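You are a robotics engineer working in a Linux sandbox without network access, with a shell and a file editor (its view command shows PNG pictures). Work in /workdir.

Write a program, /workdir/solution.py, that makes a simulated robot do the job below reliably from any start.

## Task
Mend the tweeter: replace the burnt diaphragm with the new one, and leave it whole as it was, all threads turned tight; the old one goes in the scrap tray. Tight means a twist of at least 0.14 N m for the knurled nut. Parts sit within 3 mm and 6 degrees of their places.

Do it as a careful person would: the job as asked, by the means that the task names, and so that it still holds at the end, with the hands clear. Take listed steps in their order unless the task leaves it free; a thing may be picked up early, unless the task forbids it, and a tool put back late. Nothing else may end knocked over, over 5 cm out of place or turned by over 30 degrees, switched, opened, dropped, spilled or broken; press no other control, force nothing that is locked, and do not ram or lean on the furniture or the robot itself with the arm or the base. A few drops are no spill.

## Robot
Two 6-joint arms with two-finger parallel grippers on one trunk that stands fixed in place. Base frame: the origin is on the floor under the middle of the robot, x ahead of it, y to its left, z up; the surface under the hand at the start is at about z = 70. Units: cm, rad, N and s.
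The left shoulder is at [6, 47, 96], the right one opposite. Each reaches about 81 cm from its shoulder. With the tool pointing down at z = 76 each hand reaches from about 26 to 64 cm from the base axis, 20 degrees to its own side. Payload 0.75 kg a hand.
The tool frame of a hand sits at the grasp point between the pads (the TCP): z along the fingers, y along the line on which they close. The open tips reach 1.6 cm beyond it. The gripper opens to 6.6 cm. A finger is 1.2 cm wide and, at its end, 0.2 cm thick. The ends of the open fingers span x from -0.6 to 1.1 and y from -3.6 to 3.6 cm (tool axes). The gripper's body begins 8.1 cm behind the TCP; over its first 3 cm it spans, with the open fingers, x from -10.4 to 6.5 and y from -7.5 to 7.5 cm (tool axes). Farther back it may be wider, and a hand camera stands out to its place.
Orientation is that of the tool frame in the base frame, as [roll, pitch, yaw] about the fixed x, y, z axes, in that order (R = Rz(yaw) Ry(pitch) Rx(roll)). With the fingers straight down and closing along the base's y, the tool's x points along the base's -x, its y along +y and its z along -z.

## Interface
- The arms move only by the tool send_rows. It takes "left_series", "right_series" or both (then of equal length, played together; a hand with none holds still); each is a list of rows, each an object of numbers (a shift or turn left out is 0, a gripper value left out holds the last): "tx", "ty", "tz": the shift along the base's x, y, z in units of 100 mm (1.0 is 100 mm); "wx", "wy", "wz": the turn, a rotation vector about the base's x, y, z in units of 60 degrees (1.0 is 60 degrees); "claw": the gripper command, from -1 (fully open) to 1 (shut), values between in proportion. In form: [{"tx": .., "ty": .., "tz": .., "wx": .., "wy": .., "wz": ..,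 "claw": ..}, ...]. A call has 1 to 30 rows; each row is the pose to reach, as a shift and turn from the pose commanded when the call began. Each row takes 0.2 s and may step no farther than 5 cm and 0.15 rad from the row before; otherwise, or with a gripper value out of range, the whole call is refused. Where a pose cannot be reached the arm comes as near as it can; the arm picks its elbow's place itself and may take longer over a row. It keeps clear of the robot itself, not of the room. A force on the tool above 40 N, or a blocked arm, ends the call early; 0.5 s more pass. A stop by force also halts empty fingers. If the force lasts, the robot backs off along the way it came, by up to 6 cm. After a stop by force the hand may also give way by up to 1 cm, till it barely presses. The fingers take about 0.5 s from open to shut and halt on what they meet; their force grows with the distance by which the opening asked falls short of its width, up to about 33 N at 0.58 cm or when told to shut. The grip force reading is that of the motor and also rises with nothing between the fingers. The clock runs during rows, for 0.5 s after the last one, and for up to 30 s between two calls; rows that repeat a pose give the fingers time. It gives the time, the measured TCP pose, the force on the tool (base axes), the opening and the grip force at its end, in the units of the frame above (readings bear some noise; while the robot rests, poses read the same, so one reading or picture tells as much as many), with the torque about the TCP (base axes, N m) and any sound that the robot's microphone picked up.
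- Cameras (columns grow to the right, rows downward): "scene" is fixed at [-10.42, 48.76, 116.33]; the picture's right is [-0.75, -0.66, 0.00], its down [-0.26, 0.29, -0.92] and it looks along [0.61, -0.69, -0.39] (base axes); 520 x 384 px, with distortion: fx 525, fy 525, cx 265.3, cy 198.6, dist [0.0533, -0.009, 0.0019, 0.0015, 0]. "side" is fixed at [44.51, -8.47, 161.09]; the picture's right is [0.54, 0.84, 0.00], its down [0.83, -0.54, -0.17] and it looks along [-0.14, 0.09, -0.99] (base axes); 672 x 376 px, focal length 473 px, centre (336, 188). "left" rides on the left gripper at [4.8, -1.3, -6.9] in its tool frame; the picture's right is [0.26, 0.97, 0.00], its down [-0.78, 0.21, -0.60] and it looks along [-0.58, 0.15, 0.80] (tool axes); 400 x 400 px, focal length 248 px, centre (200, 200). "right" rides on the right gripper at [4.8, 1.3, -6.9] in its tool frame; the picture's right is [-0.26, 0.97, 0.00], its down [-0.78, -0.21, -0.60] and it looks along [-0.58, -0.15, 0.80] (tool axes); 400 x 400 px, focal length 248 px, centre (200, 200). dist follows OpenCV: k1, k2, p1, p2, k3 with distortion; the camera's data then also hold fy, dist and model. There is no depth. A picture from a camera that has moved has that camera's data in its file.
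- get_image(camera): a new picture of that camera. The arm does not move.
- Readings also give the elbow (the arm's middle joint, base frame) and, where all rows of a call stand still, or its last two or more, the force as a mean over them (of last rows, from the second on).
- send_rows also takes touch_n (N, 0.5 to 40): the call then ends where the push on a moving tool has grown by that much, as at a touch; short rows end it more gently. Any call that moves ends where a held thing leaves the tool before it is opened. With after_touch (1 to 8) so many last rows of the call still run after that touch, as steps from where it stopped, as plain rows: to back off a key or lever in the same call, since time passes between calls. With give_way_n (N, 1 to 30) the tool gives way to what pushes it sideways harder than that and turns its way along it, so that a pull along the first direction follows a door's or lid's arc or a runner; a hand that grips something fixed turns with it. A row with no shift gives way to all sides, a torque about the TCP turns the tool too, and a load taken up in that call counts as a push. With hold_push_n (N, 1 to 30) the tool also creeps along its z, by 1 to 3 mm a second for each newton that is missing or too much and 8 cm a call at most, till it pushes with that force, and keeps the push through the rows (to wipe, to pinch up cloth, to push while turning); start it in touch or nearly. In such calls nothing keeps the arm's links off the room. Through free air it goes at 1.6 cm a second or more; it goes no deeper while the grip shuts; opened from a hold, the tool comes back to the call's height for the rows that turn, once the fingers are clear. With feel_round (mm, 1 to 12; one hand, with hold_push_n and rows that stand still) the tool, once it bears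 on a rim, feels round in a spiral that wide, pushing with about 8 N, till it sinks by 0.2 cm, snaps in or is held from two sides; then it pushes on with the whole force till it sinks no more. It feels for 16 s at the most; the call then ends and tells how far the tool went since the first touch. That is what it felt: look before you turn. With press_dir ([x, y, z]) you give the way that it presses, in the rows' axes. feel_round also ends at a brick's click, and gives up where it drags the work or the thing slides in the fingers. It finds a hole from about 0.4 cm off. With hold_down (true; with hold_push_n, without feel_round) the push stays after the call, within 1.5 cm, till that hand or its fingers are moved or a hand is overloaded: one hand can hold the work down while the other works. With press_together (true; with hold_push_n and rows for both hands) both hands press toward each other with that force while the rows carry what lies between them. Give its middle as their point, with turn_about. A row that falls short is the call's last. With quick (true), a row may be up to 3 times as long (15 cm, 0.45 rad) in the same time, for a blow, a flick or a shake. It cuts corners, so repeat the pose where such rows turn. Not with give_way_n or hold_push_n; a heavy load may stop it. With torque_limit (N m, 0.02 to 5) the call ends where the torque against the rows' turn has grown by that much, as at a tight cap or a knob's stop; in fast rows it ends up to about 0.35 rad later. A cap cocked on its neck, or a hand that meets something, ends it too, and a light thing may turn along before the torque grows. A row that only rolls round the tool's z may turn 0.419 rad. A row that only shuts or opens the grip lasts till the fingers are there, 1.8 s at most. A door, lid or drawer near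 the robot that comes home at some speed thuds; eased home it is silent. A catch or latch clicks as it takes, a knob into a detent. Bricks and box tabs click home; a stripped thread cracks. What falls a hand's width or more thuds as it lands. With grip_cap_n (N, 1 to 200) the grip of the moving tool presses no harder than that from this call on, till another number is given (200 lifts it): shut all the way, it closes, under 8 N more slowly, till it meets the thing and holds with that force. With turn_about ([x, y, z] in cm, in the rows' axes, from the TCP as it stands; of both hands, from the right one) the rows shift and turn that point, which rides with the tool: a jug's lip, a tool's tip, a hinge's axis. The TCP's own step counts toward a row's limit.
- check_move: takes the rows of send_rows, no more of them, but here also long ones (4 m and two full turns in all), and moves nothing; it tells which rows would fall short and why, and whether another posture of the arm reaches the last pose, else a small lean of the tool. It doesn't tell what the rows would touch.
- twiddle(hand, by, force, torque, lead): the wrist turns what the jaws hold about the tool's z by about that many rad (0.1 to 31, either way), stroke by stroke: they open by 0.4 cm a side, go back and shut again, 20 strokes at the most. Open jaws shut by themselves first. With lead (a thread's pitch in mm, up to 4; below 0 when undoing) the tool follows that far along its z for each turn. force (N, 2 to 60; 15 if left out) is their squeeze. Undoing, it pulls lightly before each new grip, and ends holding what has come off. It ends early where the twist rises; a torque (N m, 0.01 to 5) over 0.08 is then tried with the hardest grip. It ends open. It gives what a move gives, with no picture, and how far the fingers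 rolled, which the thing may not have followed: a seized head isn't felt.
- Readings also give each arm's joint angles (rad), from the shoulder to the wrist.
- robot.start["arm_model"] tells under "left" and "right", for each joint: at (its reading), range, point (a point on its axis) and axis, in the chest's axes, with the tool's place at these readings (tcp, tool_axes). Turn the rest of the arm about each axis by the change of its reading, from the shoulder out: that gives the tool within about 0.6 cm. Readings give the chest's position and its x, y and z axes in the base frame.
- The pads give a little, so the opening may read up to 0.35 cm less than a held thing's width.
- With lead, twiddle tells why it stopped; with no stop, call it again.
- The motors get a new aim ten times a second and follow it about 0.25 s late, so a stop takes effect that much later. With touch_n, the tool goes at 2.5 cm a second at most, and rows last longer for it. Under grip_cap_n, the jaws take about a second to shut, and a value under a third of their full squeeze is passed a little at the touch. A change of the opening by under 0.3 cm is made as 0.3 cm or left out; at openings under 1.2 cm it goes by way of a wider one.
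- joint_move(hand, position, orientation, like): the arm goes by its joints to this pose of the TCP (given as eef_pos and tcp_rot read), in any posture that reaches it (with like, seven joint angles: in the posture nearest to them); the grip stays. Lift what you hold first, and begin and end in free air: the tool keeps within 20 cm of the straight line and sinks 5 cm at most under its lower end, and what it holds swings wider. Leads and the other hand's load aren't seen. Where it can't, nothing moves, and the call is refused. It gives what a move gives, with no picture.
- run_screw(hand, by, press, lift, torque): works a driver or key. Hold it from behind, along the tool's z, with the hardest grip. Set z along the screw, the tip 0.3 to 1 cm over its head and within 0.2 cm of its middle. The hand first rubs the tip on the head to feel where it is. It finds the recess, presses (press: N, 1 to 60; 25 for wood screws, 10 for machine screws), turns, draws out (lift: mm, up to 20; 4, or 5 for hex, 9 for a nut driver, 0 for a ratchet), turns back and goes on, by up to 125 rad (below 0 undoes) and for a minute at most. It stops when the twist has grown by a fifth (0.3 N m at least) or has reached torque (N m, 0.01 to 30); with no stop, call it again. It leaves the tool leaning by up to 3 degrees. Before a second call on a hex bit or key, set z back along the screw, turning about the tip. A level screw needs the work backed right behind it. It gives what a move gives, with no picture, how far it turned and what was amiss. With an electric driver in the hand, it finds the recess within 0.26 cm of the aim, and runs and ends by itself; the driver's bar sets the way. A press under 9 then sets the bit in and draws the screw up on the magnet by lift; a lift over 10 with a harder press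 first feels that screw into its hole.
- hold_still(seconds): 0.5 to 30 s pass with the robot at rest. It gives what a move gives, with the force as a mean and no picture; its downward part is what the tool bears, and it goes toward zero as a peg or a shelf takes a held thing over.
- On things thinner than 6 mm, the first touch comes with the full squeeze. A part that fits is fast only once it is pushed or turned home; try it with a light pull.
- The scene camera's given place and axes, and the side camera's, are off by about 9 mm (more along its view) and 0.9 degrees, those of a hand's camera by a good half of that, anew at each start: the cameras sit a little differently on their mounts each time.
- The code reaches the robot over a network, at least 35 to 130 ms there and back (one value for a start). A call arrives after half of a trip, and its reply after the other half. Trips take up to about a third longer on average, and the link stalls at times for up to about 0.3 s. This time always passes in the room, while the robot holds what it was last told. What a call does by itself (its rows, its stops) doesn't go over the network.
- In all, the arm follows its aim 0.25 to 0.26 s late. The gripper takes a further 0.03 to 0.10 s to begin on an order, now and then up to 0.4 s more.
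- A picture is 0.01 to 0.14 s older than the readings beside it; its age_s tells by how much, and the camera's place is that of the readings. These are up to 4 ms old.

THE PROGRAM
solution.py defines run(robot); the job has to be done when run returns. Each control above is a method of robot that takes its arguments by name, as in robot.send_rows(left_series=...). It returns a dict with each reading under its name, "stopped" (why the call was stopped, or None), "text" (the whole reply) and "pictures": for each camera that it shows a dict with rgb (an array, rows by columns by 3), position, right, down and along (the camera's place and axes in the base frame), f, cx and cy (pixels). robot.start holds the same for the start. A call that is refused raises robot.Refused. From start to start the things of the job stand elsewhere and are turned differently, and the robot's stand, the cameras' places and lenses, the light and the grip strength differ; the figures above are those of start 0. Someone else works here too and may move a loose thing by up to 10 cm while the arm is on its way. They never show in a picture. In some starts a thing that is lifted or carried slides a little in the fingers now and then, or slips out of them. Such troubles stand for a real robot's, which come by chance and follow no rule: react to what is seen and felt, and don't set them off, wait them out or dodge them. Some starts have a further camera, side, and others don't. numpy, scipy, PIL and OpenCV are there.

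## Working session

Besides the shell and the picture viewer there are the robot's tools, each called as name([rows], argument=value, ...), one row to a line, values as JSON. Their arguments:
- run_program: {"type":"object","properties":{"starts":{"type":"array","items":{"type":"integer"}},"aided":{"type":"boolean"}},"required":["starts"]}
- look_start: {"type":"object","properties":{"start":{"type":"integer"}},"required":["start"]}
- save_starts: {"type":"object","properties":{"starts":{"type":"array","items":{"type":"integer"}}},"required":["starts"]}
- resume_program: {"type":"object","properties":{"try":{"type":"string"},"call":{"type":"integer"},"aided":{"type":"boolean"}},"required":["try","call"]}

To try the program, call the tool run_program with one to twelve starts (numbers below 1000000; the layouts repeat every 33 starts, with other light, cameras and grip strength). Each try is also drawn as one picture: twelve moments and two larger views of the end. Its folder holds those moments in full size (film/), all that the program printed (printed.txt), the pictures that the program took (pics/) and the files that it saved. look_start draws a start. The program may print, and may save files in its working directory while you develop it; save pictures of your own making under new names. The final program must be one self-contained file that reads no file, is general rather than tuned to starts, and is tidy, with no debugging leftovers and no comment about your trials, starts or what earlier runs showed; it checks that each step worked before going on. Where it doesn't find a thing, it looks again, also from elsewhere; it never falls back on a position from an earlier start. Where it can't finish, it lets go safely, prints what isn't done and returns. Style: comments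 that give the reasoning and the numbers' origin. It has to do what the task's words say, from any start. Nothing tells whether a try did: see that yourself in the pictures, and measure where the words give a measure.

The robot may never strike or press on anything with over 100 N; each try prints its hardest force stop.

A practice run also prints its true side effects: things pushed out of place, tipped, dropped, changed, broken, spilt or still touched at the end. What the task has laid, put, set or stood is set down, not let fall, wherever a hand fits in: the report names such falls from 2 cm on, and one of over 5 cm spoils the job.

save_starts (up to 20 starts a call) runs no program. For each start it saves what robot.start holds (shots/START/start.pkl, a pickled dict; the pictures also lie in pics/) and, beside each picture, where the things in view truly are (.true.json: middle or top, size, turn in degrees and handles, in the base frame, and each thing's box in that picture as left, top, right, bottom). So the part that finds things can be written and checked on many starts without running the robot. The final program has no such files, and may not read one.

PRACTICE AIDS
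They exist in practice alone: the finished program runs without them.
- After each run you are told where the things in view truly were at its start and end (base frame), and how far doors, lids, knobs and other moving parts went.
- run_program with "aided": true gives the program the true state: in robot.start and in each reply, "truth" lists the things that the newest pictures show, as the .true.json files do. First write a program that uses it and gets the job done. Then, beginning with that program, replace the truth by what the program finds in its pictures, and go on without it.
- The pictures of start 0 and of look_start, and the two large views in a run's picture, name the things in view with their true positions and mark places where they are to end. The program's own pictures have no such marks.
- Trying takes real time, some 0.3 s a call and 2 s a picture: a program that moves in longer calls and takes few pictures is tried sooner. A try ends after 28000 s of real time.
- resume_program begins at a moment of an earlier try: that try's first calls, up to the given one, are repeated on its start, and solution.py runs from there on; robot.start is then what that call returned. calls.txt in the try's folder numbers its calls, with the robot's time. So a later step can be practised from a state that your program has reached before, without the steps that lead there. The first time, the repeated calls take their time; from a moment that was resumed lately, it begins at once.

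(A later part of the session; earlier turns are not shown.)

```bash
cd /workdir; cat > tab.py <<'E'
import json,pickle,glob
for s in range(33):
    d=pickle.load(open(f'shots/{s}/start.pkl','rb'))
    th={}
    for f in glob.glob(f'shots/{s}/pics/*.true.json'):
        for t in json.load(open(f))['things']:
            th[(t['name'],tuple(t.get('centre',t.get('top'))))]=t
    print('---',s,list(d['pictures']),d['left_eef_pos'],d['right_eef_pos'],d['chest position'])
    for k,t in sorted(th.items()):
        if t['name'] in('scrap',): continue
        print('    ',t['name'],k[1],t.get('size'),t.get('yaw'))
E
python3 tab.py | head -330
```

```text
--- 0 ['scene', 'right', 'left', 'side'] [38.14, 17.14, 98.58] [36.7, -19.98, 97.01] [-0.0, 0.0, 96.0]
     black back cover (43.5, -2.0, 76.0) [7.9, 4.8, 1.5] -90.0
     burnt diaphragm (43.5, -2.0, 75.2) [7.9, 4.8, 1.7] -90.0
     driver magnet (43.5, -2.0, 74.6) [9.0, 9.0, 6.9] -90.0
     knurled nut (43.5, -5.0, 77.5) [2.2, 2.2, 1.4] -90.0
     knurled nut (43.5, 1.0, 77.5) [2.2, 2.2, 1.4] -90.0
     new diaphragm (43.6, -17.2, 72.0) [7.9, 4.8, 1.7] 96.0
     paint brush (66.0, -38.0, 70.8) [22.0, 5.1, 1.7] 5.0
     scrap tray (44.5, 13.0, 72.6) [12.5, 10.5, 2.8] -90.0
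     service board (51.0, -2.0, 71.0) [45.0, 40.0, 2.0] -90.0
     small yellow t-shirt (41.2, -42.1, 72.6) None None
     tweeter leaflet (61.0, -2.0, 84.5) [42.0, 19.3, 26.5] -90.0
--- 1 ['scene', 'right', 'left', 'side'] [32.21, 14.74, 101.97] [36.52, -20.39, 104.36] [-0.0, -0.0, 96.02]
     black back cover (43.5, -2.0, 76.0) [7.9, 4.8, 1.5] -90.0
     burnt diaphragm (43.5, -2.0, 75.2) [7.9, 4.8, 1.7] -90.0
     driver magnet (43.5, -2.0, 74.6) [9.0, 9.0, 6.9] -90.0
     knurled nut (43.5, -5.0, 77.5) [2.2, 2.2, 1.4] -90.0
     knurled nut (43.5, 1.0, 77.5) [2.2, 2.2, 1.4] -90.0
     new diaphragm (36.9, -12.8, 72.0) [7.9, 4.8, 1.7] 68.0
     scrap tray (44.5, 13.0, 72.6) [12.5, 10.5, 2.8] -90.0
     service board (51.0, -2.0, 71.0) [45.0, 40.0, 2.0] -90.0
     small yellow t-shirt (41.2, -42.1, 72.6) None None
     tweeter leaflet (61.0, -2.0, 84.5) [42.0, 19.3, 26.5] -90.0
--- 2 ['scene', 'right', 'left', 'side'] [42.57, 25.72, 95.92] [28.09, -7.02, 104.69] [0.01, 0.01, 96.0]
     black back cover (43.5, 8.0, 76.0) [7.9, 4.8, 1.5] -90.0
     burnt diaphragm (43.5, 8.0, 75.2) [7.9, 4.8, 1.7] -90.0
     driver magnet (43.5, 8.0, 74.6) [9.0, 9.0, 6.9] -90.0
     knurled nut (43.5, 5.0, 77.5) [2.2, 2.2, 1.4] -90.0
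     knurled nut (43.5, 11.0, 77.5) [2.2, 2.2, 1.4] -90.0
     new diaphragm (39.2, -7.3, 72.0) [7.9, 4.8, 1.7] -97.0
     scrap tray (44.5, 23.0, 72.6) [12.5, 10.5, 2.8] -90.0
     service board (51.0, 8.0, 71.0) [45.0, 40.0, 2.0] -90.0
     small yellow t-shirt (41.2, -32.1, 72.6) None None
     tweeter leaflet (61.0, 8.0, 84.5) [42.0, 19.3, 26.5] -90.0
--- 3 ['scene', 'right', 'left', 'side'] [36.15, 21.08, 103.58] [35.0, -5.14, 98.17] [0.02, -0.01, 95.99]
     black back cover (43.5, 8.0, 76.0) [7.9, 4.8, 1.5] -90.0
     burnt diaphragm (43.5, 8.0, 75.2) [7.9, 4.8, 1.7] -90.0
     driver magnet (43.5, 8.0, 74.6) [9.0, 9.0, 6.9] -90.0
     knurled nut (43.5, 5.0, 77.5) [2.2, 2.2, 1.4] -90.0
     knurled nut (43.5, 11.0, 77.5) [2.2, 2.2, 1.4] -90.0
     new diaphragm (41.7, -1.8, 72.0) [7.9, 4.8, 1.7] -152.0
     scrap tray (44.5, 23.0, 72.6) [12.5, 10.5, 2.8] -90.0
     service board (51.0, 8.0, 71.0) [45.0, 40.0, 2.0] -90.0
     small yellow t-shirt (41.2, -32.1, 72.6) None None
     tweeter leaflet (61.0, 8.0, 84.5) [42.0, 19.3, 26.5] -90.0
--- 4 ['scene', 'right', 'left', 'side'] [38.17, 17.07, 98.63] [31.86, -15.4, 104.53] [0.01, -0.01, 95.98]
     black back cover (38.5, -2.0, 76.0) [7.9, 4.8, 1.5] -90.0
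     burnt diaphragm (38.5, -2.0, 75.2) [7.9, 4.8, 1.7] -90.0
     driver magnet (38.5, -2.0, 74.6) [9.0, 9.0, 6.9] -90.0
     knurled nut (38.5, -5.0, 77.5) [2.2, 2.2, 1.4] -90.0
     knurled nut (38.5, 1.0, 77.5) [2.2, 2.2, 1.4] -90.0
     new diaphragm (38.2, -20.3, 72.0) [7.9, 4.8, 1.7] -13.0
     scrap tray (39.5, 13.0, 72.6) [12.5, 10.5, 2.8] -90.0
     service board (46.0, -2.0, 71.0) [45.0, 40.0, 2.0] -90.0
     small yellow t-shirt (36.2, -42.1, 72.6) None None
     tweeter leaflet (56.0, -2.0, 84.5) [42.0, 19.3, 26.5] -90.0
--- 5 ['scene', 'right', 'left', 'side'] [32.99, 12.8, 100.82] [32.6, -13.84, 105.73] [0.01, 0.0, 96.02]
     black back cover (38.5, -2.0, 76.0) [7.9, 4.8, 1.5] -90.0
     burnt diaphragm (38.5, -2.0, 75.2) [7.9, 4.8, 1.7] -90.0
     driver magnet (38.5, -2.0, 74.6) [9.0, 9.0, 6.9] -90.0
     knurled nut (38.5, -5.0, 77.5) [2.2, 2.2, 1.4] -90.0
     knurled nut (38.5, 1.0, 77.5) [2.2, 2.2, 1.4] -90.0
     new diaphragm (39.2, -19.7, 72.0) [7.9, 4.8, 1.7] -3.0
     scrap tray (39.5, 13.0, 72.6) [12.5, 10.5, 2.8] -90.0
     service board (46.0, -2.0, 71.0) [45.0, 40.0, 2.0] -90.0
     small yellow t-shirt (36.2, -42.1, 72.6) None None
     tweeter leaflet (56.0, -2.0, 84.5) [42.0, 19.3, 26.5] -90.0
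--- 6 ['scene', 'right', 'left', 'side'] [42.93, 33.43, 97.48] [34.7, -7.04, 100.6] [-0.01, -0.01, 96.0]
     black back cover (38.5, 8.0, 76.0) [7.9, 4.8, 1.5] -90.0
     burnt diaphragm (38.5, 8.0, 75.2) [7.9, 4.8, 1.7] -90.0
     driver magnet (38.5, 8.0, 74.6) [9.0, 9.0, 6.9] -90.0
     knurled nut (38.5, 5.0, 77.5) [2.2, 2.2, 1.4] -90.0
     knurled nut (38.5, 11.0, 77.5) [2.2, 2.2, 1.4] -90.0
     new diaphragm (37.1, -4.1, 72.0) [7.9, 4.8, 1.7] 41.0
     scrap tray (39.5, 23.0, 72.6) [12.5, 10.5, 2.8] -90.0
     service board (46.0, 8.0, 71.0) [45.0, 40.0, 2.0] -90.0
     small yellow t-shirt (36.2, -32.1, 72.6) None None
     tweeter leaflet (56.0, 8.0, 84.5) [42.0, 19.3, 26.5] -90.0
--- 7 ['scene', 'right', 'left', 'side'] [38.99, 15.0, 96.46] [36.21, -20.86, 96.77] [-0.0, -0.01, 96.01]
     black back cover (33.5, -2.0, 76.0) [7.9, 4.8, 1.5] -90.0
     burnt diaphragm (33.5, -2.0, 75.2) [7.9, 4.8, 1.7] -90.0
     driver magnet (33.5, -2.0, 74.6) [9.0, 9.0, 6.9] -90.0
     knurled nut (33.5, -5.0, 77.5) [2.2, 2.2, 1.4] -90.0
     knurled nut (33.5, 1.0, 77.5) [2.2, 2.2, 1.4] -90.0
     new diaphragm (29.9, -11.5, 72.0) [7.9, 4.8, 1.7] -20.0
     paint brush (56.0, -38.0, 70.8) [22.0, 5.1, 1.7] 5.0
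     scrap tray (34.5, 13.0, 72.6) [12.5, 10.5, 2.8] -90.0
     service board (41.0, -2.0, 71.0) [45.0, 40.0, 2.0] -90.0
     small yellow t-shirt (31.2, -42.1, 72.6) None None
     sponge (69.4, -22.9, 71.6) None None
     tweeter leaflet (51.0, -2.0, 84.5) [42.0, 19.3, 26.5] -90.0
--- 8 ['scene', 'right', 'left', 'side'] [33.79, 10.62, 97.48] [31.34, -16.63, 106.15] [0.0, -0.02, 96.0]
     black back cover (43.5, -2.0, 76.0) [7.9, 4.8, 1.5] -90.0
     burnt diaphragm (43.5, -2.0, 75.2) [7.9, 4.8, 1.7] -90.0
     driver magnet (43.5, -2.0, 74.6) [9.0, 9.0, 6.9] -90.0
     knurled nut (43.5, -5.0, 77.5) [2.2, 2.2, 1.4] -90.0
     knurled nut (43.5, 1.0, 77.5) [2.2, 2.2, 1.4] -90.0
     new diaphragm (40.2, -20.5, 72.0) [7.9, 4.8, 1.7] -112.0
     scrap tray (44.5, 13.0, 72.6) [12.5, 10.5, 2.8] -90.0
     service board (51.0, -2.0, 71.0) [45.0, 40.0, 2.0] -90.0
     small yellow t-shirt (41.2, -42.1, 72.6) None None
     tweeter leaflet (61.0, -2.0, 84.5) [42.0, 19.3, 26.5] -90.0
--- 9 ['scene', 'right', 'left', 'side'] [37.75, 18.04, 99.62] [42.49, -24.34, 95.91] [0.01, 0.0, 96.01]
     black back cover (43.5, -2.0, 76.0) [7.9, 4.8, 1.5] -90.0
     burnt diaphragm (43.5, -2.0, 75.2) [7.9, 4.8, 1.7] -90.0
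     driver magnet (43.5, -2.0, 74.6) [9.0, 9.0, 6.9] -90.0
     knurled nut (43.5, -5.0, 77.5) [2.2, 2.2, 1.4] -90.0
     knurled nut (43.5, 1.0, 77.5) [2.2, 2.2, 1.4] -90.0
     new diaphragm (41.0, -18.4, 72.0) [7.9, 4.8, 1.7] -18.0
     paint brush (66.0, -38.0, 70.8) [22.0, 5.1, 1.7] 5.0
     scrap tray (44.5, 13.0, 72.6) [12.5, 10.5, 2.8] -90.0
     service board (51.0, -2.0, 71.0) [45.0, 40.0, 2.0] -90.0
     small yellow t-shirt (41.2, -42.1, 72.6) None None
     sponge (78.8, -24.0, 71.6) None None
     tweeter leaflet (61.0, -2.0, 84.5) [42.0, 19.3, 26.5] -90.0
--- 10 ['scene', 'right', 'left', 'side'] [37.9, 17.61, 98.63] [32.76, -13.45, 105.16] [0.02, 0.01, 96.01]
     black back cover (33.5, -2.0, 76.0) [7.9, 4.8, 1.5] -90.0
     burnt diaphragm (33.5, -2.0, 75.2) [7.9, 4.8, 1.7] -90.0
     driver magnet (33.5, -2.0, 74.6) [9.0, 9.0, 6.9] -90.0
     knurled nut (33.5, -5.0, 77.5) [2.2, 2.2, 1.4] -90.0
     knurled nut (33.5, 1.0, 77.5) [2.2, 2.2, 1.4] -90.0
     new diaphragm (32.5, -12.5, 72.0) [7.9, 4.8, 1.7] -16.0
     scrap tray (34.5, 13.0, 72.6) [12.5, 10.5, 2.8] -90.0
     service board (41.0, -2.0, 71.0) [45.0, 40.0, 2.0] -90.0
     small yellow t-shirt (31.2, -42.1, 72.6) None None
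     tweeter leaflet (51.0, -2.0, 84.5) [42.0, 19.3, 26.5] -90.0
--- 11 ['scene', 'right', 'left', 'side'] [36.1, 21.22, 105.45] [32.72, -13.54, 99.61] [-0.02, -0.0, 96.0]
     black back cover (38.5, 3.0, 76.0) [7.9, 4.8, 1.5] -90.0
     burnt diaphragm (38.5, 3.0, 75.2) [7.9, 4.8, 1.7] -90.0
     driver magnet (38.5, 3.0, 74.6) [9.0, 9.0, 6.9] -90.0
     knurled nut (38.5, 0.0, 77.5) [2.2, 2.2, 1.4] -90.0
     knurled nut (38.5, 6.0, 77.5) [2.2, 2.2, 1.4] -90.0
     new diaphragm (37.8, -17.5, 72.0) [7.9, 4.8, 1.7] 151.0
     paint brush (61.0, -33.0, 70.8) [22.0, 5.1, 1.7] 5.0
     scrap tray (35.5, 15.2, 72.6) [12.5, 10.5, 2.8] 171.0
     service board (46.0, 3.0, 71.0) [45.0, 40.0, 2.0] -90.0
     small yellow t-shirt (36.2, -37.1, 72.6) None None
     tweeter leaflet (56.0, 3.0, 84.5) [42.0, 19.3, 26.5] -90.0
--- 12 ['scene', 'right', 'left', 'side'] [32.92, 13.06, 102.18] [36.33, -20.78, 104.05] [-0.0, -0.0, 95.98]
     black back cover (43.5, -2.0, 76.0) [7.9, 4.8, 1.5] -90.0
     burnt diaphragm (43.5, -2.0, 75.2) [7.9, 4.8, 1.7] -90.0
     driver magnet (43.5, -2.0, 74.6) [9.0, 9.0, 6.9] -90.0
     knurled nut (43.5, -5.0, 77.5) [2.2, 2.2, 1.4] -90.0
     knurled nut (43.5, 1.0, 77.5) [2.2, 2.2, 1.4] -90.0
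     new diaphragm (41.0, -12.6, 72.0) [7.9, 4.8, 1.7] -47.0
     scrap tray (44.5, 13.0, 72.6) [12.5, 10.5, 2.8] -90.0
     service board (51.0, -2.0, 71.0) [45.0, 40.0, 2.0] -90.0
     small yellow t-shirt (41.2, -42.1, 72.6) None None
     tweeter leaflet (61.0, -2.0, 84.5) [42.0, 19.3, 26.5] -90.0
--- 13 ['scene', 'right', 'left', 'side'] [33.29, 12.14, 104.4] [36.38, -20.67, 101.2] [-0.0, -0.0, 96.01]
     black back cover (38.5, -2.0, 76.0) [7.9, 4.8, 1.5] -90.0
     burnt diaphragm (38.5, -2.0, 75.2) [7.9, 4.8, 1.7] -90.0
     driver magnet (38.5, -2.0, 74.6) [9.0, 9.0, 6.9] -90.0
     knurled nut (38.5, -5.0, 77.5) [2.2, 2.2, 1.4] -90.0
     knurled nut (38.5, 1.0, 77.5) [2.2, 2.2, 1.4] -90.0
     new diaphragm (37.8, -21.6, 72.0) [7.9, 4.8, 1.7] 17.0
     paint brush (61.0, -38.0, 70.8) [22.0, 5.1, 1.7] 5.0
     scrap tray (39.5, 13.0, 72.6) [12.5, 10.5, 2.8] -90.0
     service board (46.0, -2.0, 71.0) [45.0, 40.0, 2.0] -90.0
     small yellow t-shirt (36.2, -42.1, 72.6) None None
     tweeter leaflet (56.0, -2.0, 84.5) [42.0, 19.3, 26.5] -90.0
--- 14 ['scene', 'right', 'left', 'side'] [33.66, 10.92, 98.81] [35.99, -21.28, 104.92] [-0.0, -0.0, 96.0]
     black back cover (43.5, -2.0, 76.0) [7.9, 4.8, 1.5] -90.0
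     burnt diaphragm (43.5, -2.0, 75.2) [7.9, 4.8, 1.7] -90.0
     driver magnet (43.5, -2.0, 74.6) [9.0, 9.0, 6.9] -90.0
     knurled nut (43.5, -5.0, 77.5) [2.2, 2.2, 1.4] -90.0
     knurled nut (43.5, 1.0, 77.5) [2.2, 2.2, 1.4] -90.0
     new diaphragm (43.7, -19.2, 72.0) [7.9, 4.8, 1.7] 16.0
     scrap tray (44.5, 13.0, 72.6) [12.5, 10.5, 2.8] -90.0
     service board (51.0, -2.0, 71.0) [45.0, 40.0, 2.0] -90.0
     small yellow t-shirt (41.2, -42.1, 72.6) None None
     tweeter leaflet (61.0, -2.0, 84.5) [42.0, 19.3, 26.5] -90.0
--- 15 ['scene', 'right', 'left', 'side'] [41.21, 25.8, 98.37] [40.43, -10.63, 96.49] [0.01, -0.01, 96.01]
     black back cover (38.5, 3.0, 76.0) [7.9, 4.8, 1.5] -90.0
     burnt diaphragm (38.5, 3.0, 75.2) [7.9, 4.8, 1.7] -90.0
     driver magnet (38.5, 3.0, 74.6) [9.0, 9.0, 6.9] -90.0
     knurled nut (38.5, 0.0, 77.5) [2.2, 2.2, 1.4] -90.0
     knurled nut (38.5, 6.0, 77.5) [2.2, 2.2, 1.4] -90.0
     new diaphragm (33.9, -8.9, 72.0) [7.9, 4.8, 1.7] -56.0
     paint brush (61.0, -33.0, 70.8) [22.0, 5.1, 1.7] 5.0
     scrap tray (39.5, 18.0, 72.6) [12.5, 10.5, 2.8] -90.0
     service board (46.0, 3.0, 71.0) [45.0, 40.0, 2.0] -90.0
     small yellow t-shirt (36.2, -37.1, 72.6) None None
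     tweeter leaflet (56.0, 3.0, 84.5) [42.0, 19.3, 26.5] -90.0
--- 16 ['scene', 'right', 'left', 'side'] [33.14, 12.47, 105.42] [36.52, -20.39, 100.58] [0.0, 0.01, 96.0]
     black back cover (38.5, -2.0, 76.0) [7.9, 4.8, 1.5] -90.0
     burnt diaphragm (38.5, -2.0, 75.2) [7.9, 4.8, 1.7] -90.0
     driver magnet (38.5, -2.0, 74.6) [9.0, 9.0, 6.9] -90.0
     knurled nut (38.5, -5.0, 77.5) [2.2, 2.2, 1.4] -90.0
     knurled nut (38.5, 1.0, 77.5) [2.2, 2.2, 1.4] -90.0
     new diaphragm (34.1, -17.8, 72.0) [7.9, 4.8, 1.7] 37.0
     paint brush (61.0, -38.0, 70.8) [22.0, 5.1, 1.7] 5.0
     scrap tray (39.5, 13.0, 72.6) [12.5, 10.5, 2.8] -90.0
     service board (46.0, -2.0, 71.0) [45.0, 40.0, 2.0] -90.0
     small yellow t-shirt (36.2, -42.1, 72.6) None None
     tweeter leaflet (56.0, -2.0, 84.5) [42.0, 19.3, 26.5] -90.0
--- 17 ['scene', 'right', 'left', 'side'] [33.25, 12.21, 100.63] [36.27, -20.82, 99.34] [-0.01, -0.02, 96.01]
     black back cover (33.5, -2.0, 76.0) [7.9, 4.8, 1.5] -90.0
     burnt diaphragm (33.5, -2.0, 75.2) [7.9, 4.8, 1.7] -90.0
     driver magnet (33.5, -2.0, 74.6) [9.0, 9.0, 6.9] -90.0
     knurled nut (33.5, -5.0, 77.5) [2.2, 2.2, 1.4] -90.0
     knurled nut (33.5, 1.0, 77.5) [2.2, 2.2, 1.4] -90.0
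     new diaphragm (31.8, -18.0, 72.0) [7.9, 4.8, 1.7] 146.0
     paint brush (56.0, -38.0, 70.8) [22.0, 5.1, 1.7] 5.0
     scrap tray (34.5, 13.0, 72.6) [12.5, 10.5, 2.8] -90.0
     service board (41.0, -2.0, 71.0) [45.0, 40.0, 2.0] -90.0
     small yellow t-shirt (31.2, -42.1, 72.6) None None
     sponge (68.6, -26.0, 71.6) None None
     tweeter leaflet (51.0, -2.0, 84.5) [42.0, 19.3, 26.5] -90.0
--- 18 ['scene', 'right', 'left', 'side'] [36.04, 21.19, 101.08] [33.55, -11.23, 101.07] [0.01, -0.01, 96.0]
     black back cover (38.5, 3.0, 76.0) [7.9, 4.8, 1.5] -90.0
     burnt diaphragm (38.5, 3.0, 75.2) [7.9, 4.8, 1.7] -90.0
     driver magnet (38.5, 3.0, 74.6) [9.0, 9.0, 6.9] -90.0
     knurled nut (38.5, 0.0, 77.5) [2.2, 2.2, 1.4] -90.0
     knurled nut (38.5, 6.0, 77.5) [2.2, 2.2, 1.4] -90.0
     new diaphragm (35.0, -12.2, 72.0) [7.9, 4.8, 1.7] 166.0
     scrap tray (39.5, 18.0, 72.6) [12.5, 10.5, 2.8] -90.0
     service board (46.0, 3.0, 71.0) [45.0, 40.0, 2.0] -90.0
     small yellow t-shirt (36.2, -37.1, 72.6) None None
     tweeter leaflet (56.0, 3.0, 84.5) [42.0, 19.3, 26.5] -90.0
--- 19 ['scene', 'right', 'left', 'side'] [36.6, 20.31, 97.98] [33.96, -10.08, 103.45] [0.0, 0.01, 95.98]
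     black back cover (43.5, 3.0, 76.0) [7.9, 4.8, 1.5] -90.0
     burnt diaphragm (43.5, 3.0, 75.2) [7.9, 4.8, 1.7] -90.0
     driver magnet (43.5, 3.0, 74.6) [9.0, 9.0, 6.9] -90.0
     knurled nut (43.5, 0.0, 77.5) [2.2, 2.2, 1.4] -90.0
     knurled nut (43.5, 6.0, 77.5) [2.2, 2.2, 1.4] -90.0
     new diaphragm (41.6, -15.8, 72.0) [7.9, 4.8, 1.7] -89.0
     scrap tray (44.5, 18.0, 72.6) [12.5, 10.5, 2.8] -90.0
     service board (51.0, 3.0, 71.0) [45.0, 40.0, 2.0] -90.0
     small yellow t-shirt (41.2, -37.1, 72.6) None None
     tweeter leaflet (61.0, 3.0, 84.5) [42.0, 19.3, 26.5] -90.0
--- 20 ['scene', 'right', 'left', 'side'] [34.02, 9.83, 103.92] [37.93, -17.62, 98.6] [0.01, 0.0, 95.98]
     black back cover (43.5, -2.0, 76.0) [7.9, 4.8, 1.5] -90.0
     burnt diaphragm (43.5, -2.0, 75.2) [7.9, 4.8, 1.7] -90.0
     driver magnet (43.5, -2.0, 74.6) [9.0, 9.0, 6.9] -90.0
     knurled nut (43.5, -5.0, 77.5) [2.2, 2.2, 1.4] -90.0
     knurled nut (43.5, 1.0, 77.5) [2.2, 2.2, 1.4] -90.0
     new diaphragm (40.1, -15.3, 72.0) [7.9, 4.8, 1.7] 24.0
     paint brush (66.0, -38.0, 70.8) [22.0, 5.1, 1.7] 5.0
     scrap tray (44.5, 13.0, 72.6) [12.5, 10.5, 2.8] -90.0
     service board (51.0, -2.0, 71.0) [45.0, 40.0, 2.0] -90.0
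     small yellow t-shirt (41.2, -42.1, 72.6) None None
     tweeter leaflet (61.0, -2.0, 84.5) [42.0, 19.3, 26.5] -90.0
--- 21 ['scene', 'right', 'left', 'side'] [33.55, 11.44, 103.79] [32.84, -13.17, 104.74] [0.0, -0.0, 96.0]
     black back cover (38.5, -2.0, 76.0) [7.9, 4.8, 1.5] -90.0
     burnt diaphragm (38.5, -2.0, 75.2) [7.9, 4.8, 1.7] -90.0
     driver magnet (38.5, -2.0, 74.6) [9.0, 9.0, 6.9] -90.0
     knurled nut (38.5, -5.0, 77.5) [2.2, 2.2, 1.4] -90.0
     knurled nut (38.5, 1.0, 77.5) [2.2, 2.2, 1.4] -90.0
     new diaphragm (40.2, -16.9, 72.0) [7.9, 4.8, 1.7] -177.0
     scrap tray (36.9, 9.9, 72.6) [12.5, 10.5, 2.8] 4.0
     service board (46.0, -2.0, 71.0) [45.0, 40.0, 2.0] -90.0
     small yellow t-shirt (36.2, -42.1, 72.6) None None
     tweeter leaflet (56.0, -2.0, 84.5) [42.0, 19.3, 26.5] -90.0
--- 22 ['scene', 'right', 'left', 'side'] [36.06, 21.24, 103.93] [33.69, -10.89, 102.79] [0.0, 0.0, 96.0]
     black back cover (33.5, 3.0, 76.0) [7.9, 4.8, 1.5] -90.0
     burnt diaphragm (33.5, 3.0, 75.2) [7.9, 4.8, 1.7] -90.0
     driver magnet (33.5, 3.0, 74.6) [9.0, 9.0, 6.9] -90.0
     knurled nut (33.5, 0.0, 77.5) [2.2, 2.2, 1.4] -90.0
     knurled nut (33.5, 6.0, 77.5) [2.2, 2.2, 1.4] -90.0
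     new diaphragm (33.2, -15.9, 72.0) [7.9, 4.8, 1.7] -30.0
     scrap tray (34.5, 18.0, 72.6) [12.5, 10.5, 2.8] -90.0
     service board (41.0, 3.0, 71.0) [45.0, 40.0, 2.0] -90.0
     small yellow t-shirt (31.2, -37.1, 72.6) None None
     tweeter leaflet (51.0, 3.0, 84.5) [42.0, 19.3, 26.5] -90.0
--- 23 ['scene', 'right', 'left', 'side'] [40.24, 24.37, 102.85] [28.63, -4.46, 105.96] [0.01, -0.02, 96.0]
     black back cover (43.5, 8.0, 76.0) [7.9, 4.8, 1.5] -90.0
     burnt diaphragm (43.5, 8.0, 75.2) [7.9, 4.8, 1.7] -90.0
     driver magnet (43.5, 8.0, 74.6) [9.0, 9.0, 6.9] -90.0
     knurled nut (43.5, 5.0, 77.5) [2.2, 2.2, 1.4] -90.0
     knurled nut (43.5, 11.0, 77.5) [2.2, 2.2, 1.4] -90.0
     new diaphragm (40.0, -2.9, 72.0) [7.9, 4.8, 1.7] 23.0
     scrap tray (44.5, 23.0, 72.6) [12.5, 10.5, 2.8] -90.0
     service board (51.0, 8.0, 71.0) [45.0, 40.0, 2.0] -90.0
     small yellow t-shirt (41.2, -32.1, 72.6) None None
     tweeter leaflet (61.0, 8.0, 84.5) [42.0, 19.3, 26.5] -90.0
--- 24 ['scene', 'right', 'left', 'side'] [33.48, 11.57, 100.92] [40.36, -24.81, 103.08] [0.02, -0.0, 96.01]
     black back cover (38.5, -2.0, 76.0) [7.9, 4.8, 1.5] -90.0
     burnt diaphragm (38.5, -2.0, 75.2) [7.9, 4.8, 1.7] -90.0
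     driver magnet (38.5, -2.0, 74.6) [9.0, 9.0, 6.9] -90.0
     knurled nut (38.5, -5.0, 77.5) [2.2, 2.2, 1.4] -90.0
     knurled nut (38.5, 1.0, 77.5) [2.2, 2.2, 1.4] -90.0
     new diaphragm (40.5, -19.9, 72.0) [7.9, 4.8, 1.7] 158.0
     paint brush (61.0, -38.0, 70.8) [22.0, 5.1, 1.7] 5.0
     scrap tray (39.5, 13.0, 72.6) [12.5, 10.5, 2.8] -90.0
     service board (46.0, -2.0, 71.0) [45.0, 40.0, 2.0] -90.0
     small yellow t-shirt (36.2, -42.1, 72.6) None None
     tweeter leaflet (56.0, -2.0, 84.5) [42.0, 19.3, 26.5] -90.0
--- 25 ['scene', 'right', 'left', 'side'] [27.62, 8.77, 105.95] [38.37, -16.57, 96.5] [-0.0, -0.02, 96.01]
     black back cover (43.5, -2.0, 76.0) [7.9, 4.8, 1.5] -90.0
     burnt diaphragm (43.5, -2.0, 75.2) [7.9, 4.8, 1.7] -90.0
     driver magnet (43.5, -2.0, 74.6) [9.0, 9.0, 6.9] -90.0
     knurled nut (43.5, -5.0, 77.5) [2.2, 2.2, 1.4] -90.0
     knurled nut (43.5, 1.0, 77.5) [2.2, 2.2, 1.4] -90.0
     new diaphragm (37.3, -14.6, 72.0) [7.9, 4.8, 1.7] -46.0
     paint brush (66.0, -38.0, 70.8) [22.0, 5.1, 1.7] 5.0
     scrap tray (44.5, 13.0, 72.6) [12.5, 10.5, 2.8] -90.0
     service board (51.0, -2.0, 71.0) [45.0, 40.0, 2.0] -90.0
     small yellow t-shirt (41.2, -42.1, 72.6) None None
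     tweeter leaflet (61.0, -2.0, 84.5) [42.0, 19.3, 26.5] -90.0
--- 26 ['scene', 'right', 'left', 'side'] [34.2, 9.23, 101.55] [32.57, -13.75, 102.49] [0.01, 0.01, 96.03]
     black back cover (33.5, -2.0, 76.0) [7.9, 4.8, 1.5] -90.0
     burnt diaphragm (33.5, -2.0, 75.2) [7.9, 4.8, 1.7] -90.0
     driver magnet (33.5, -2.0, 74.6) [9.0, 9.0, 6.9] -90.0
     knurled nut (33.5, -5.0, 77.5) [2.2, 2.2, 1.4] -90.0
     knurled nut (33.5, 1.0, 77.5) [2.2, 2.2, 1.4] -90.0
     new diaphragm (31.9, -17.9, 72.0) [7.9, 4.8, 1.7] -28.0
     scrap tray (34.5, 13.0, 72.6) [12.5, 10.5, 2.8] -90.0
     service board (41.0, -2.0, 71.0) [45.0, 40.0, 2.0] -90.0
     small yellow t-shirt (31.2, -42.1, 72.6) None None
     tweeter leaflet (51.0, -2.0, 84.5) [42.0, 19.3, 26.5] -90.0
--- 27 ['scene', 'right', 'left', 'side'] [32.34, 14.4, 101.87] [32.35, -14.41, 101.13] [0.0, -0.02, 96.0]
     black back cover (43.5, -2.0, 76.0) [7.9, 4.8, 1.5] -90.0
     burnt diaphragm (43.5, -2.0, 75.2) [7.9, 4.8, 1.7] -90.0
     driver magnet (43.5, -2.0, 74.6) [9.0, 9.0, 6.9] -90.0
     knurled nut (43.5, -5.0, 77.5) [2.2, 2.2, 1.4] -90.0
     knurled nut (43.5, 1.0, 77.5) [2.2, 2.2, 1.4] -90.0
     new diaphragm (41.7, -15.8, 72.0) [7.9, 4.8, 1.7] -136.0
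     scrap tray (44.5, 13.0, 72.6) [12.5, 10.5, 2.8] -90.0
     service board (51.0, -2.0, 71.0) [45.0, 40.0, 2.0] -90.0
     small yellow t-shirt (41.2, -42.1, 72.6) None None
     tweeter leaflet (61.0, -2.0, 84.5) [42.0, 19.3, 26.5] -90.0
--- 28 ['scene', 'right', 'left', 'side'] [43.47, 21.75, 96.31] [34.0, -9.9, 99.31] [0.01, -0.01, 96.0]
     black back cover (43.5, 3.0, 76.0) [7.9, 4.8, 1.5] -90.0
     burnt diaphragm (43.5, 3.0, 75.2) [7.9, 4.8, 1.7] -90.0
     driver magnet (43.5, 3.0, 74.6) [9.0, 9.0, 6.9] -90.0
     knurled nut (43.5, 0.0, 77.5) [2.2, 2.2, 1.4] -90.0
     knurled nut (43.5, 6.0, 77.5) [2.2, 2.2, 1.4] -90.0
     new diaphragm (39.6, -7.8, 72.0) [7.9, 4.8, 1.7] 7.0
     scrap tray (44.5, 18.0, 72.6) [12.5, 10.5, 2.8] -90.0
```

```bash
cd /workdir; python3 tab.py | tail -52 | grep -E -- '---|magnet|new|tray'; mkdir -p v; python3 -c "
import pickle,cv2,numpy as np
ims=[]
for s in [0,1,2,4]:
    d=pickle.load(open(f'shots/{s}/start.pkl','rb'))
    ims.append(np.hstack([d['pictures'][c]['rgb'] for c in ('right','left')]))
im=np.vstack([np.hstack(ims[:2]),np.hstack(ims[2:])])
cv2.imwrite('v/a.png',im[:,:,::-1])
d=pickle.load(open(f'shots/0/start.pkl','rb'))
im=d['pictures']['scene']['rgb'][80:384,0:340]
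cv2.imwrite('v/b.png',cv2.resize(im,None,fx=4,fy=4,interpolation=cv2.INTER_CUBIC)[:,:,::-1])
"
```

```text
     new diaphragm (39.6, -7.8, 72.0) [7.9, 4.8, 1.7] 7.0
     scrap tray (44.5, 18.0, 72.6) [12.5, 10.5, 2.8] -90.0
--- 29 ['scene', 'right', 'left', 'side'] [33.25, 12.05, 101.85] [36.59, -20.18, 100.33] [-0.0, -0.0, 96.01]
     driver magnet (43.5, -2.0, 74.6) [9.0, 9.0, 6.9] -90.0
     new diaphragm (42.0, -14.9, 72.0) [7.9, 4.8, 1.7] -113.0
     scrap tray (44.5, 13.0, 72.6) [12.5, 10.5, 2.8] -90.0
--- 30 ['scene', 'right', 'left', 'side'] [32.76, 13.35, 98.94] [39.76, -12.81, 95.35] [0.01, 0.0, 96.01]
     driver magnet (43.5, 3.0, 74.6) [9.0, 9.0, 6.9] -90.0
     new diaphragm (41.6, -17.9, 72.0) [7.9, 4.8, 1.7] -140.0
     scrap tray (44.5, 18.0, 72.6) [12.5, 10.5, 2.8] -90.0
--- 31 ['scene', 'right', 'left', 'side'] [33.1, 12.6, 104.4] [39.64, -13.08, 95.32] [-0.0, 0.0, 95.99]
     driver magnet (43.5, -2.0, 74.6) [9.0, 9.0, 6.9] -90.0
     new diaphragm (34.5, -0.3, 72.0) [7.9, 4.8, 1.7] -87.0
     scrap tray (44.5, 13.0, 72.6) [12.5, 10.5, 2.8] -90.0
--- 32 ['scene', 'right', 'left', 'side'] [37.58, 18.4, 101.23] [33.67, -10.91, 100.38] [-0.01, 0.01, 96.0]
     driver magnet (33.5, 3.0, 74.6) [9.0, 9.0, 6.9] -90.0
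     new diaphragm (34.8, -10.2, 72.0) [7.9, 4.8, 1.7] 158.0
     scrap tray (34.5, 18.0, 72.6) [12.5, 10.5, 2.8] -90.0
```

View /workdir/v/a.png

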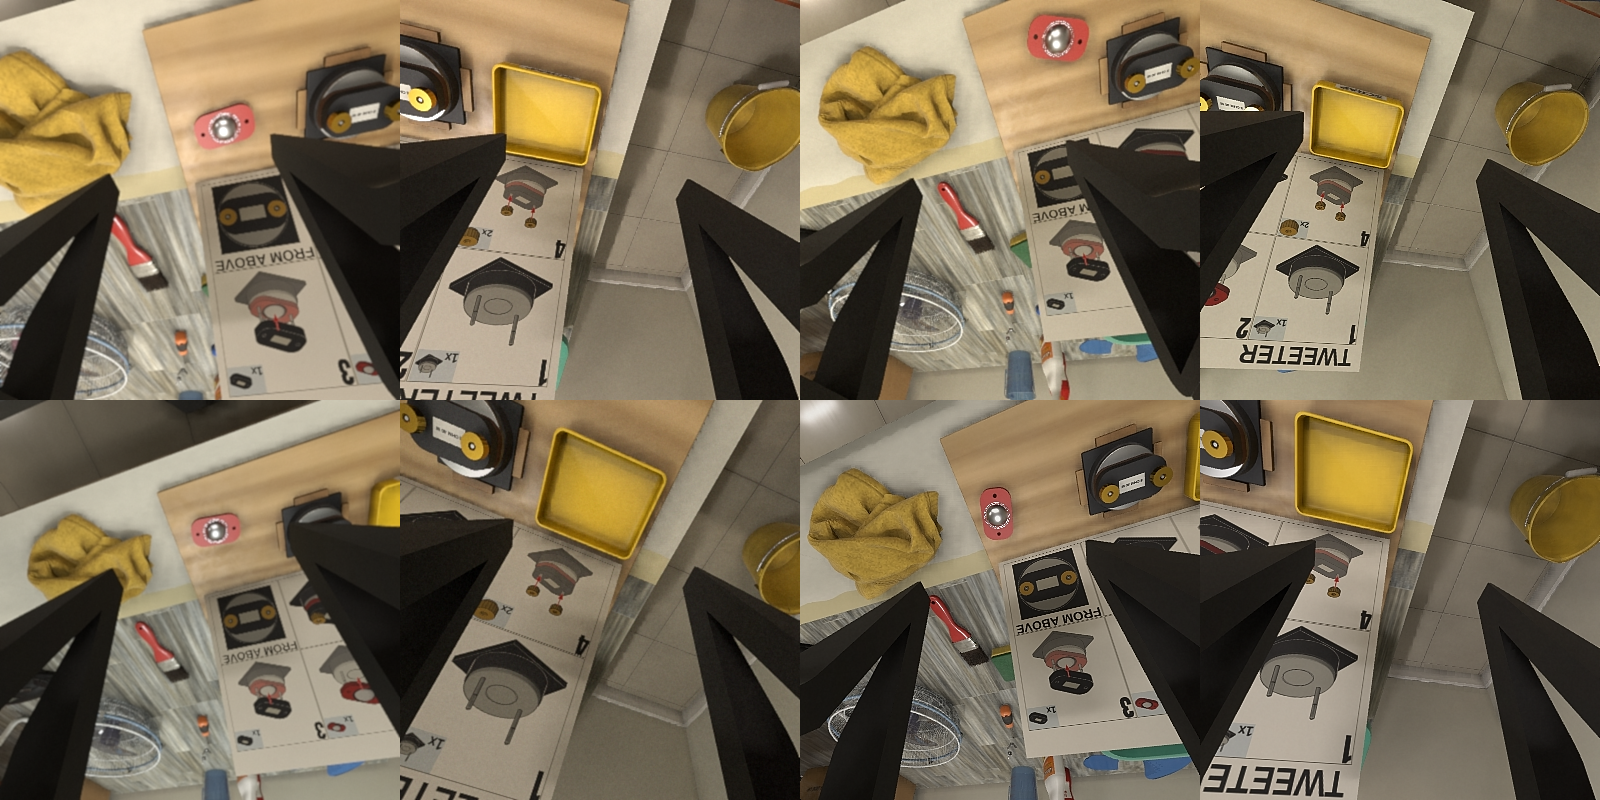

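View /workdir/v/b.png

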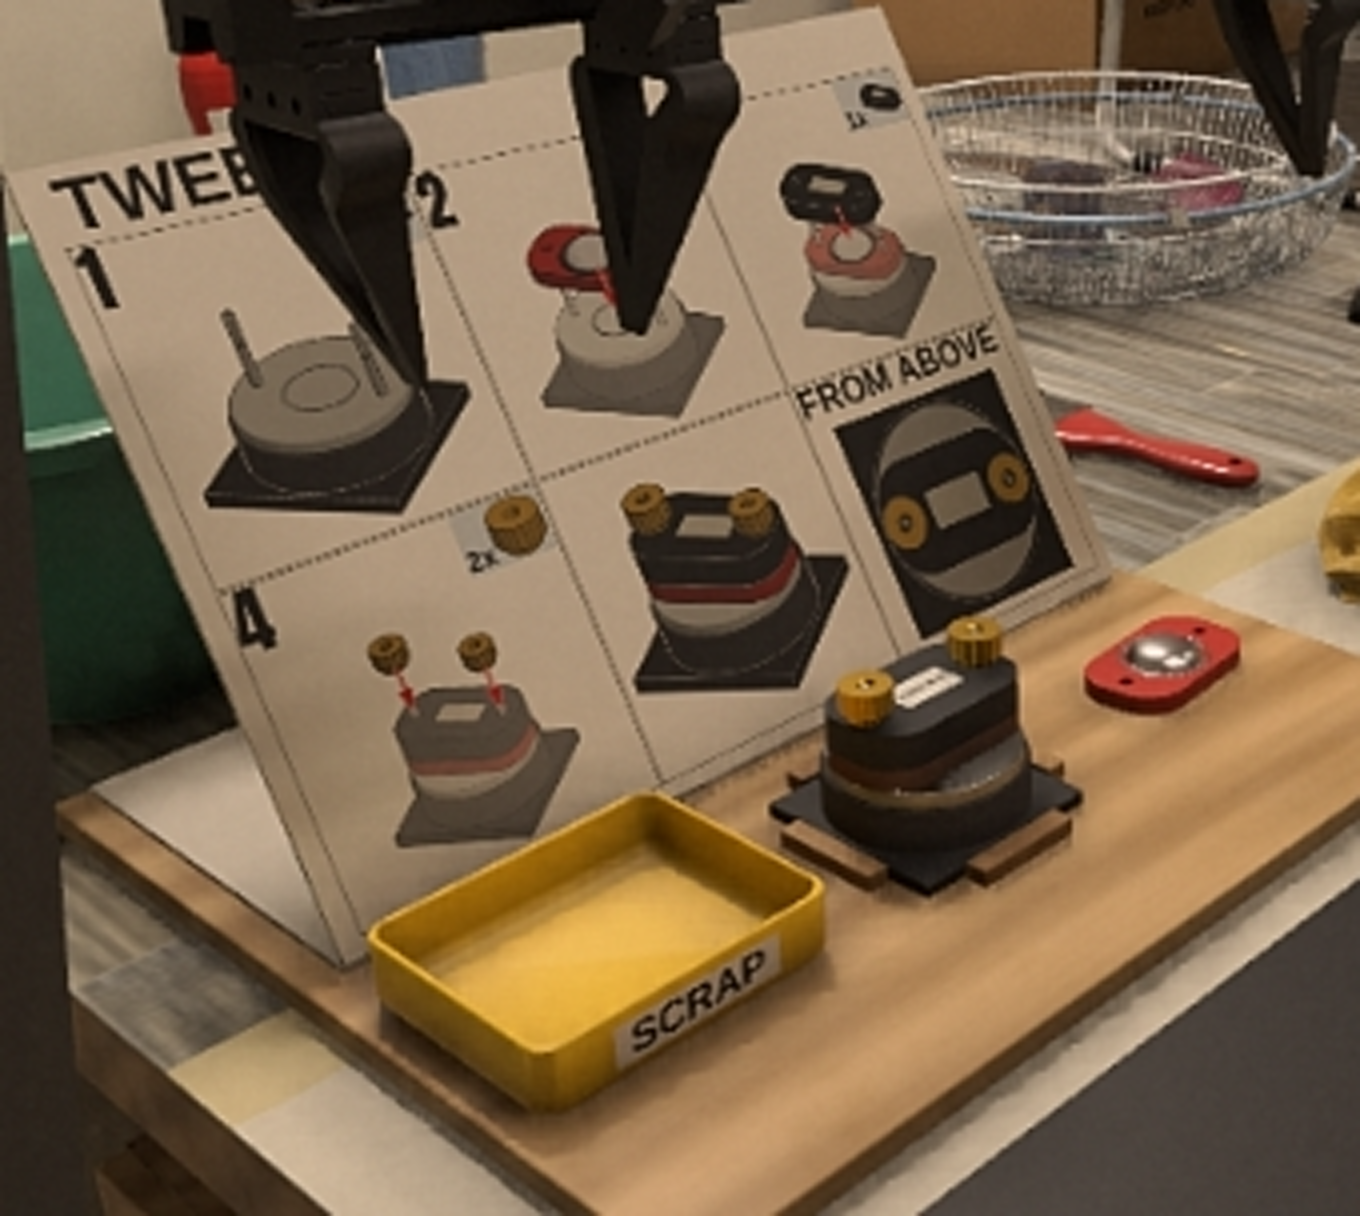

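```bash
cd /workdir; python3 -c "
import pickle,cv2,numpy as np
for name,cam,sc in (('c','side',0.6),('d','scene',0.75)):
    ims=[]
    for s in [1,2,3,4,6,7,10,11,17,21,22,23,26,28,31,32]:
        d=pickle.load(open(f'shots/{s}/start.pkl','rb'))
        im=cv2.resize(d['pictures'][cam]['rgb'],None,fx=sc,fy=sc,interpolation=cv2.INTER_AREA)
        cv2.putText(im,str(s),(5,20),0,0.7,(255,255,0),2)
        ims.append(im)
    print(set(i.shape for i in ims))
    im=np.vstack([np.hstack(ims[i:i+4]) for i in range(0,16,4)])
    cv2.imwrite(f'v/{name}.png',im[:,:,::-1])
for s in range(33):
    d=pickle.load(open(f'shots/{s}/start.pkl','rb'))
    p=d['pictures']
    print(s,list(p),p['scene']['position'],p['scene']['f'],p['side']['position'] if 'side' in p else None, p['left']['f'],p['right']['f'],p['right'].get('dist'),p['right']['rgb'].shape)
"
```

```text
{(226, 403, 3)}
{(288, 390, 3)}
0 ['scene', 'right', 'left', 'side'] [-10.42  48.76 116.33] 525.0 [ 44.51  -8.47 161.09] 247.7 247.7 None (400, 400, 3)
1 ['scene', 'right', 'left', 'side'] [ 15.54 -66.5  116.56] 525.0 [ 21.55  -6.22 161.67] 247.7 247.7 None (400, 400, 3)
2 ['scene', 'right', 'left', 'side'] [  9.87  71.22 116.64] 499.9 [ 15.61  20.81 158.35] 247.7 247.7 None (400, 400, 3)
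3 ['scene', 'right', 'left', 'side'] [ 80.33 -40.59 109.71] 484.6 [  6.24  64.36 130.24] 247.7 247.7 None (400, 400, 3)
4 ['scene', 'right', 'left', 'side'] [-14.02  50.45 117.27] 525.0 [ 25.98  10.03 162.34] 247.7 247.7 None (400, 400, 3)
5 ['scene', 'right', 'left', 'side'] [-17.36  46.7  118.94] 525.0 [ 11.57 -11.27 160.35] 247.7 247.7 None (400, 400, 3)
6 ['scene', 'right', 'left', 'side'] [-19.37 -34.59 118.62] 525.0 [  8.63  15.22 160.27] 247.7 247.7 None (400, 400, 3)
7 ['scene', 'right', 'left', 'side'] [-20.1  -50.41 118.77] 525.0 [  6.71   3.66 159.36] 247.7 247.7 None (400, 400, 3)
8 ['scene', 'right', 'left', 'side'] [-14.25  49.68 109.02] 525.0 [ 31.13  21.45 195.31] 247.7 247.7 None (400, 400, 3)
9 ['scene', 'right', 'left', 'side'] [  8.47 -65.01 117.57] 525.0 [ 11.65 -15.77 157.73] 247.7 247.7 None (400, 400, 3)
10 ['scene', 'right', 'left', 'side'] [ 73.91  90.97 120.31] 525.0 [  2.17   7.87 158.05] 247.7 247.7 None (400, 400, 3)
11 ['scene', 'right', 'left', 'side'] [ 67.22  61.43 107.43] 509.5 [ 10.77   4.95 162.14] 247.7 247.7 None (400, 400, 3)
12 ['scene', 'right', 'left', 'side'] [-12.17 -49.62 115.16] 525.0 [  6.99   1.62 155.89] 247.7 247.7 None (400, 400, 3)
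13 ['scene', 'right', 'left', 'side'] [ 11.42  62.46 119.7 ] 494.8 [  7.76  14.18 158.62] 247.7 247.7 None (400, 400, 3)
14 ['scene', 'right', 'left', 'side'] [-15.    47.77 111.83] 525.0 [ 12.62 -10.6  159.38] 247.7 247.7 None (400, 400, 3)
15 ['scene', 'right', 'left', 'side'] [ 10.99  76.3  103.28] 525.0 [  6.36   7.47 159.87] 247.7 247.7 None (400, 400, 3)
16 ['scene', 'right', 'left', 'side'] [ -7.37 -95.93 127.61] 525.0 [ -0.77  -3.87 156.4 ] 247.7 247.7 None (400, 400, 3)
17 ['scene', 'right', 'left', 'side'] [ 50.14  65.24 103.15] 483.4 [-17.69  42.07 130.98] 247.7 247.7 None (400, 400, 3)
18 ['scene', 'right', 'left', 'side'] [ 61.87  61.3  117.65] 501.6 [  3.05 -10.26 155.7 ] 247.7 247.7 None (400, 400, 3)
19 ['scene', 'right', 'left', 'side'] [ 17.15  72.24 102.13] 525.0 [  7.94  -4.38 157.85] 247.7 247.7 None (400, 400, 3)
20 ['scene', 'right', 'left', 'side'] [-12.8  -50.72 112.97] 525.0 [ 46.52  -7.48 160.18] 247.7 247.7 None (400, 400, 3)
21 ['scene', 'right', 'left', 'side'] [-10.38  53.45 114.32] 525.0 [ 10.24   7.52 158.94] 247.7 247.7 None (400, 400, 3)
22 ['scene', 'right', 'left', 'side'] [ 71.42 -94.16 112.57] 525.0 [  2.83 -10.91 159.64] 247.7 247.7 None (400, 400, 3)
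23 ['scene', 'right', 'left', 'side'] [ 83.37  57.14 115.29] 507.1 [  9.9   22.33 157.92] 247.7 247.7 None (400, 400, 3)
24 ['scene', 'right', 'left', 'side'] [-18.53  50.83 107.06] 525.0 [  8.83 -12.8  160.39] 247.7 247.7 None (400, 400, 3)
25 ['scene', 'right', 'left', 'side'] [  2.13 -61.42 116.25] 525.0 [ 51.22  15.17 158.38] 247.7 247.7 None (400, 400, 3)
26 ['scene', 'right', 'left', 'side'] [-20.41 -52.47 114.8 ] 525.0 [  7.76   3.61 160.7 ] 247.7 247.7 None (400, 400, 3)
27 ['scene', 'right', 'left', 'side'] [  8.73  60.9  118.26] 525.0 [ 49.42  13.48 158.92] 247.7 247.7 None (400, 400, 3)
28 ['scene', 'right', 'left', 'side'] [ 16.69 -64.08 101.74] 525.0 [ 47.65  -1.78 160.74] 247.7 247.7 None (400, 400, 3)
29 ['scene', 'right', 'left', 'side'] [ 16.7  -64.58 116.68] 525.0 [ 13.55 -12.15 157.47] 247.7 247.7 None (400, 400, 3)
30 ['scene', 'right', 'left', 'side'] [ 10.5  -68.48 105.85] 525.0 [ 10.58 -15.01 159.09] 247.7 247.7 None (400, 400, 3)
31 ['scene', 'right', 'left', 'side'] [-13.93  -1.26 147.48] 250.8 [ 48.61  -8.93 161.36] 247.7 247.7 None (400, 400, 3)
32 ['scene', 'right', 'left', 'side'] [-14.75 -52.63 110.78] 525.0 [ 14.15   7.62 161.84] 247.7 247.7 None (400, 400, 3)
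```

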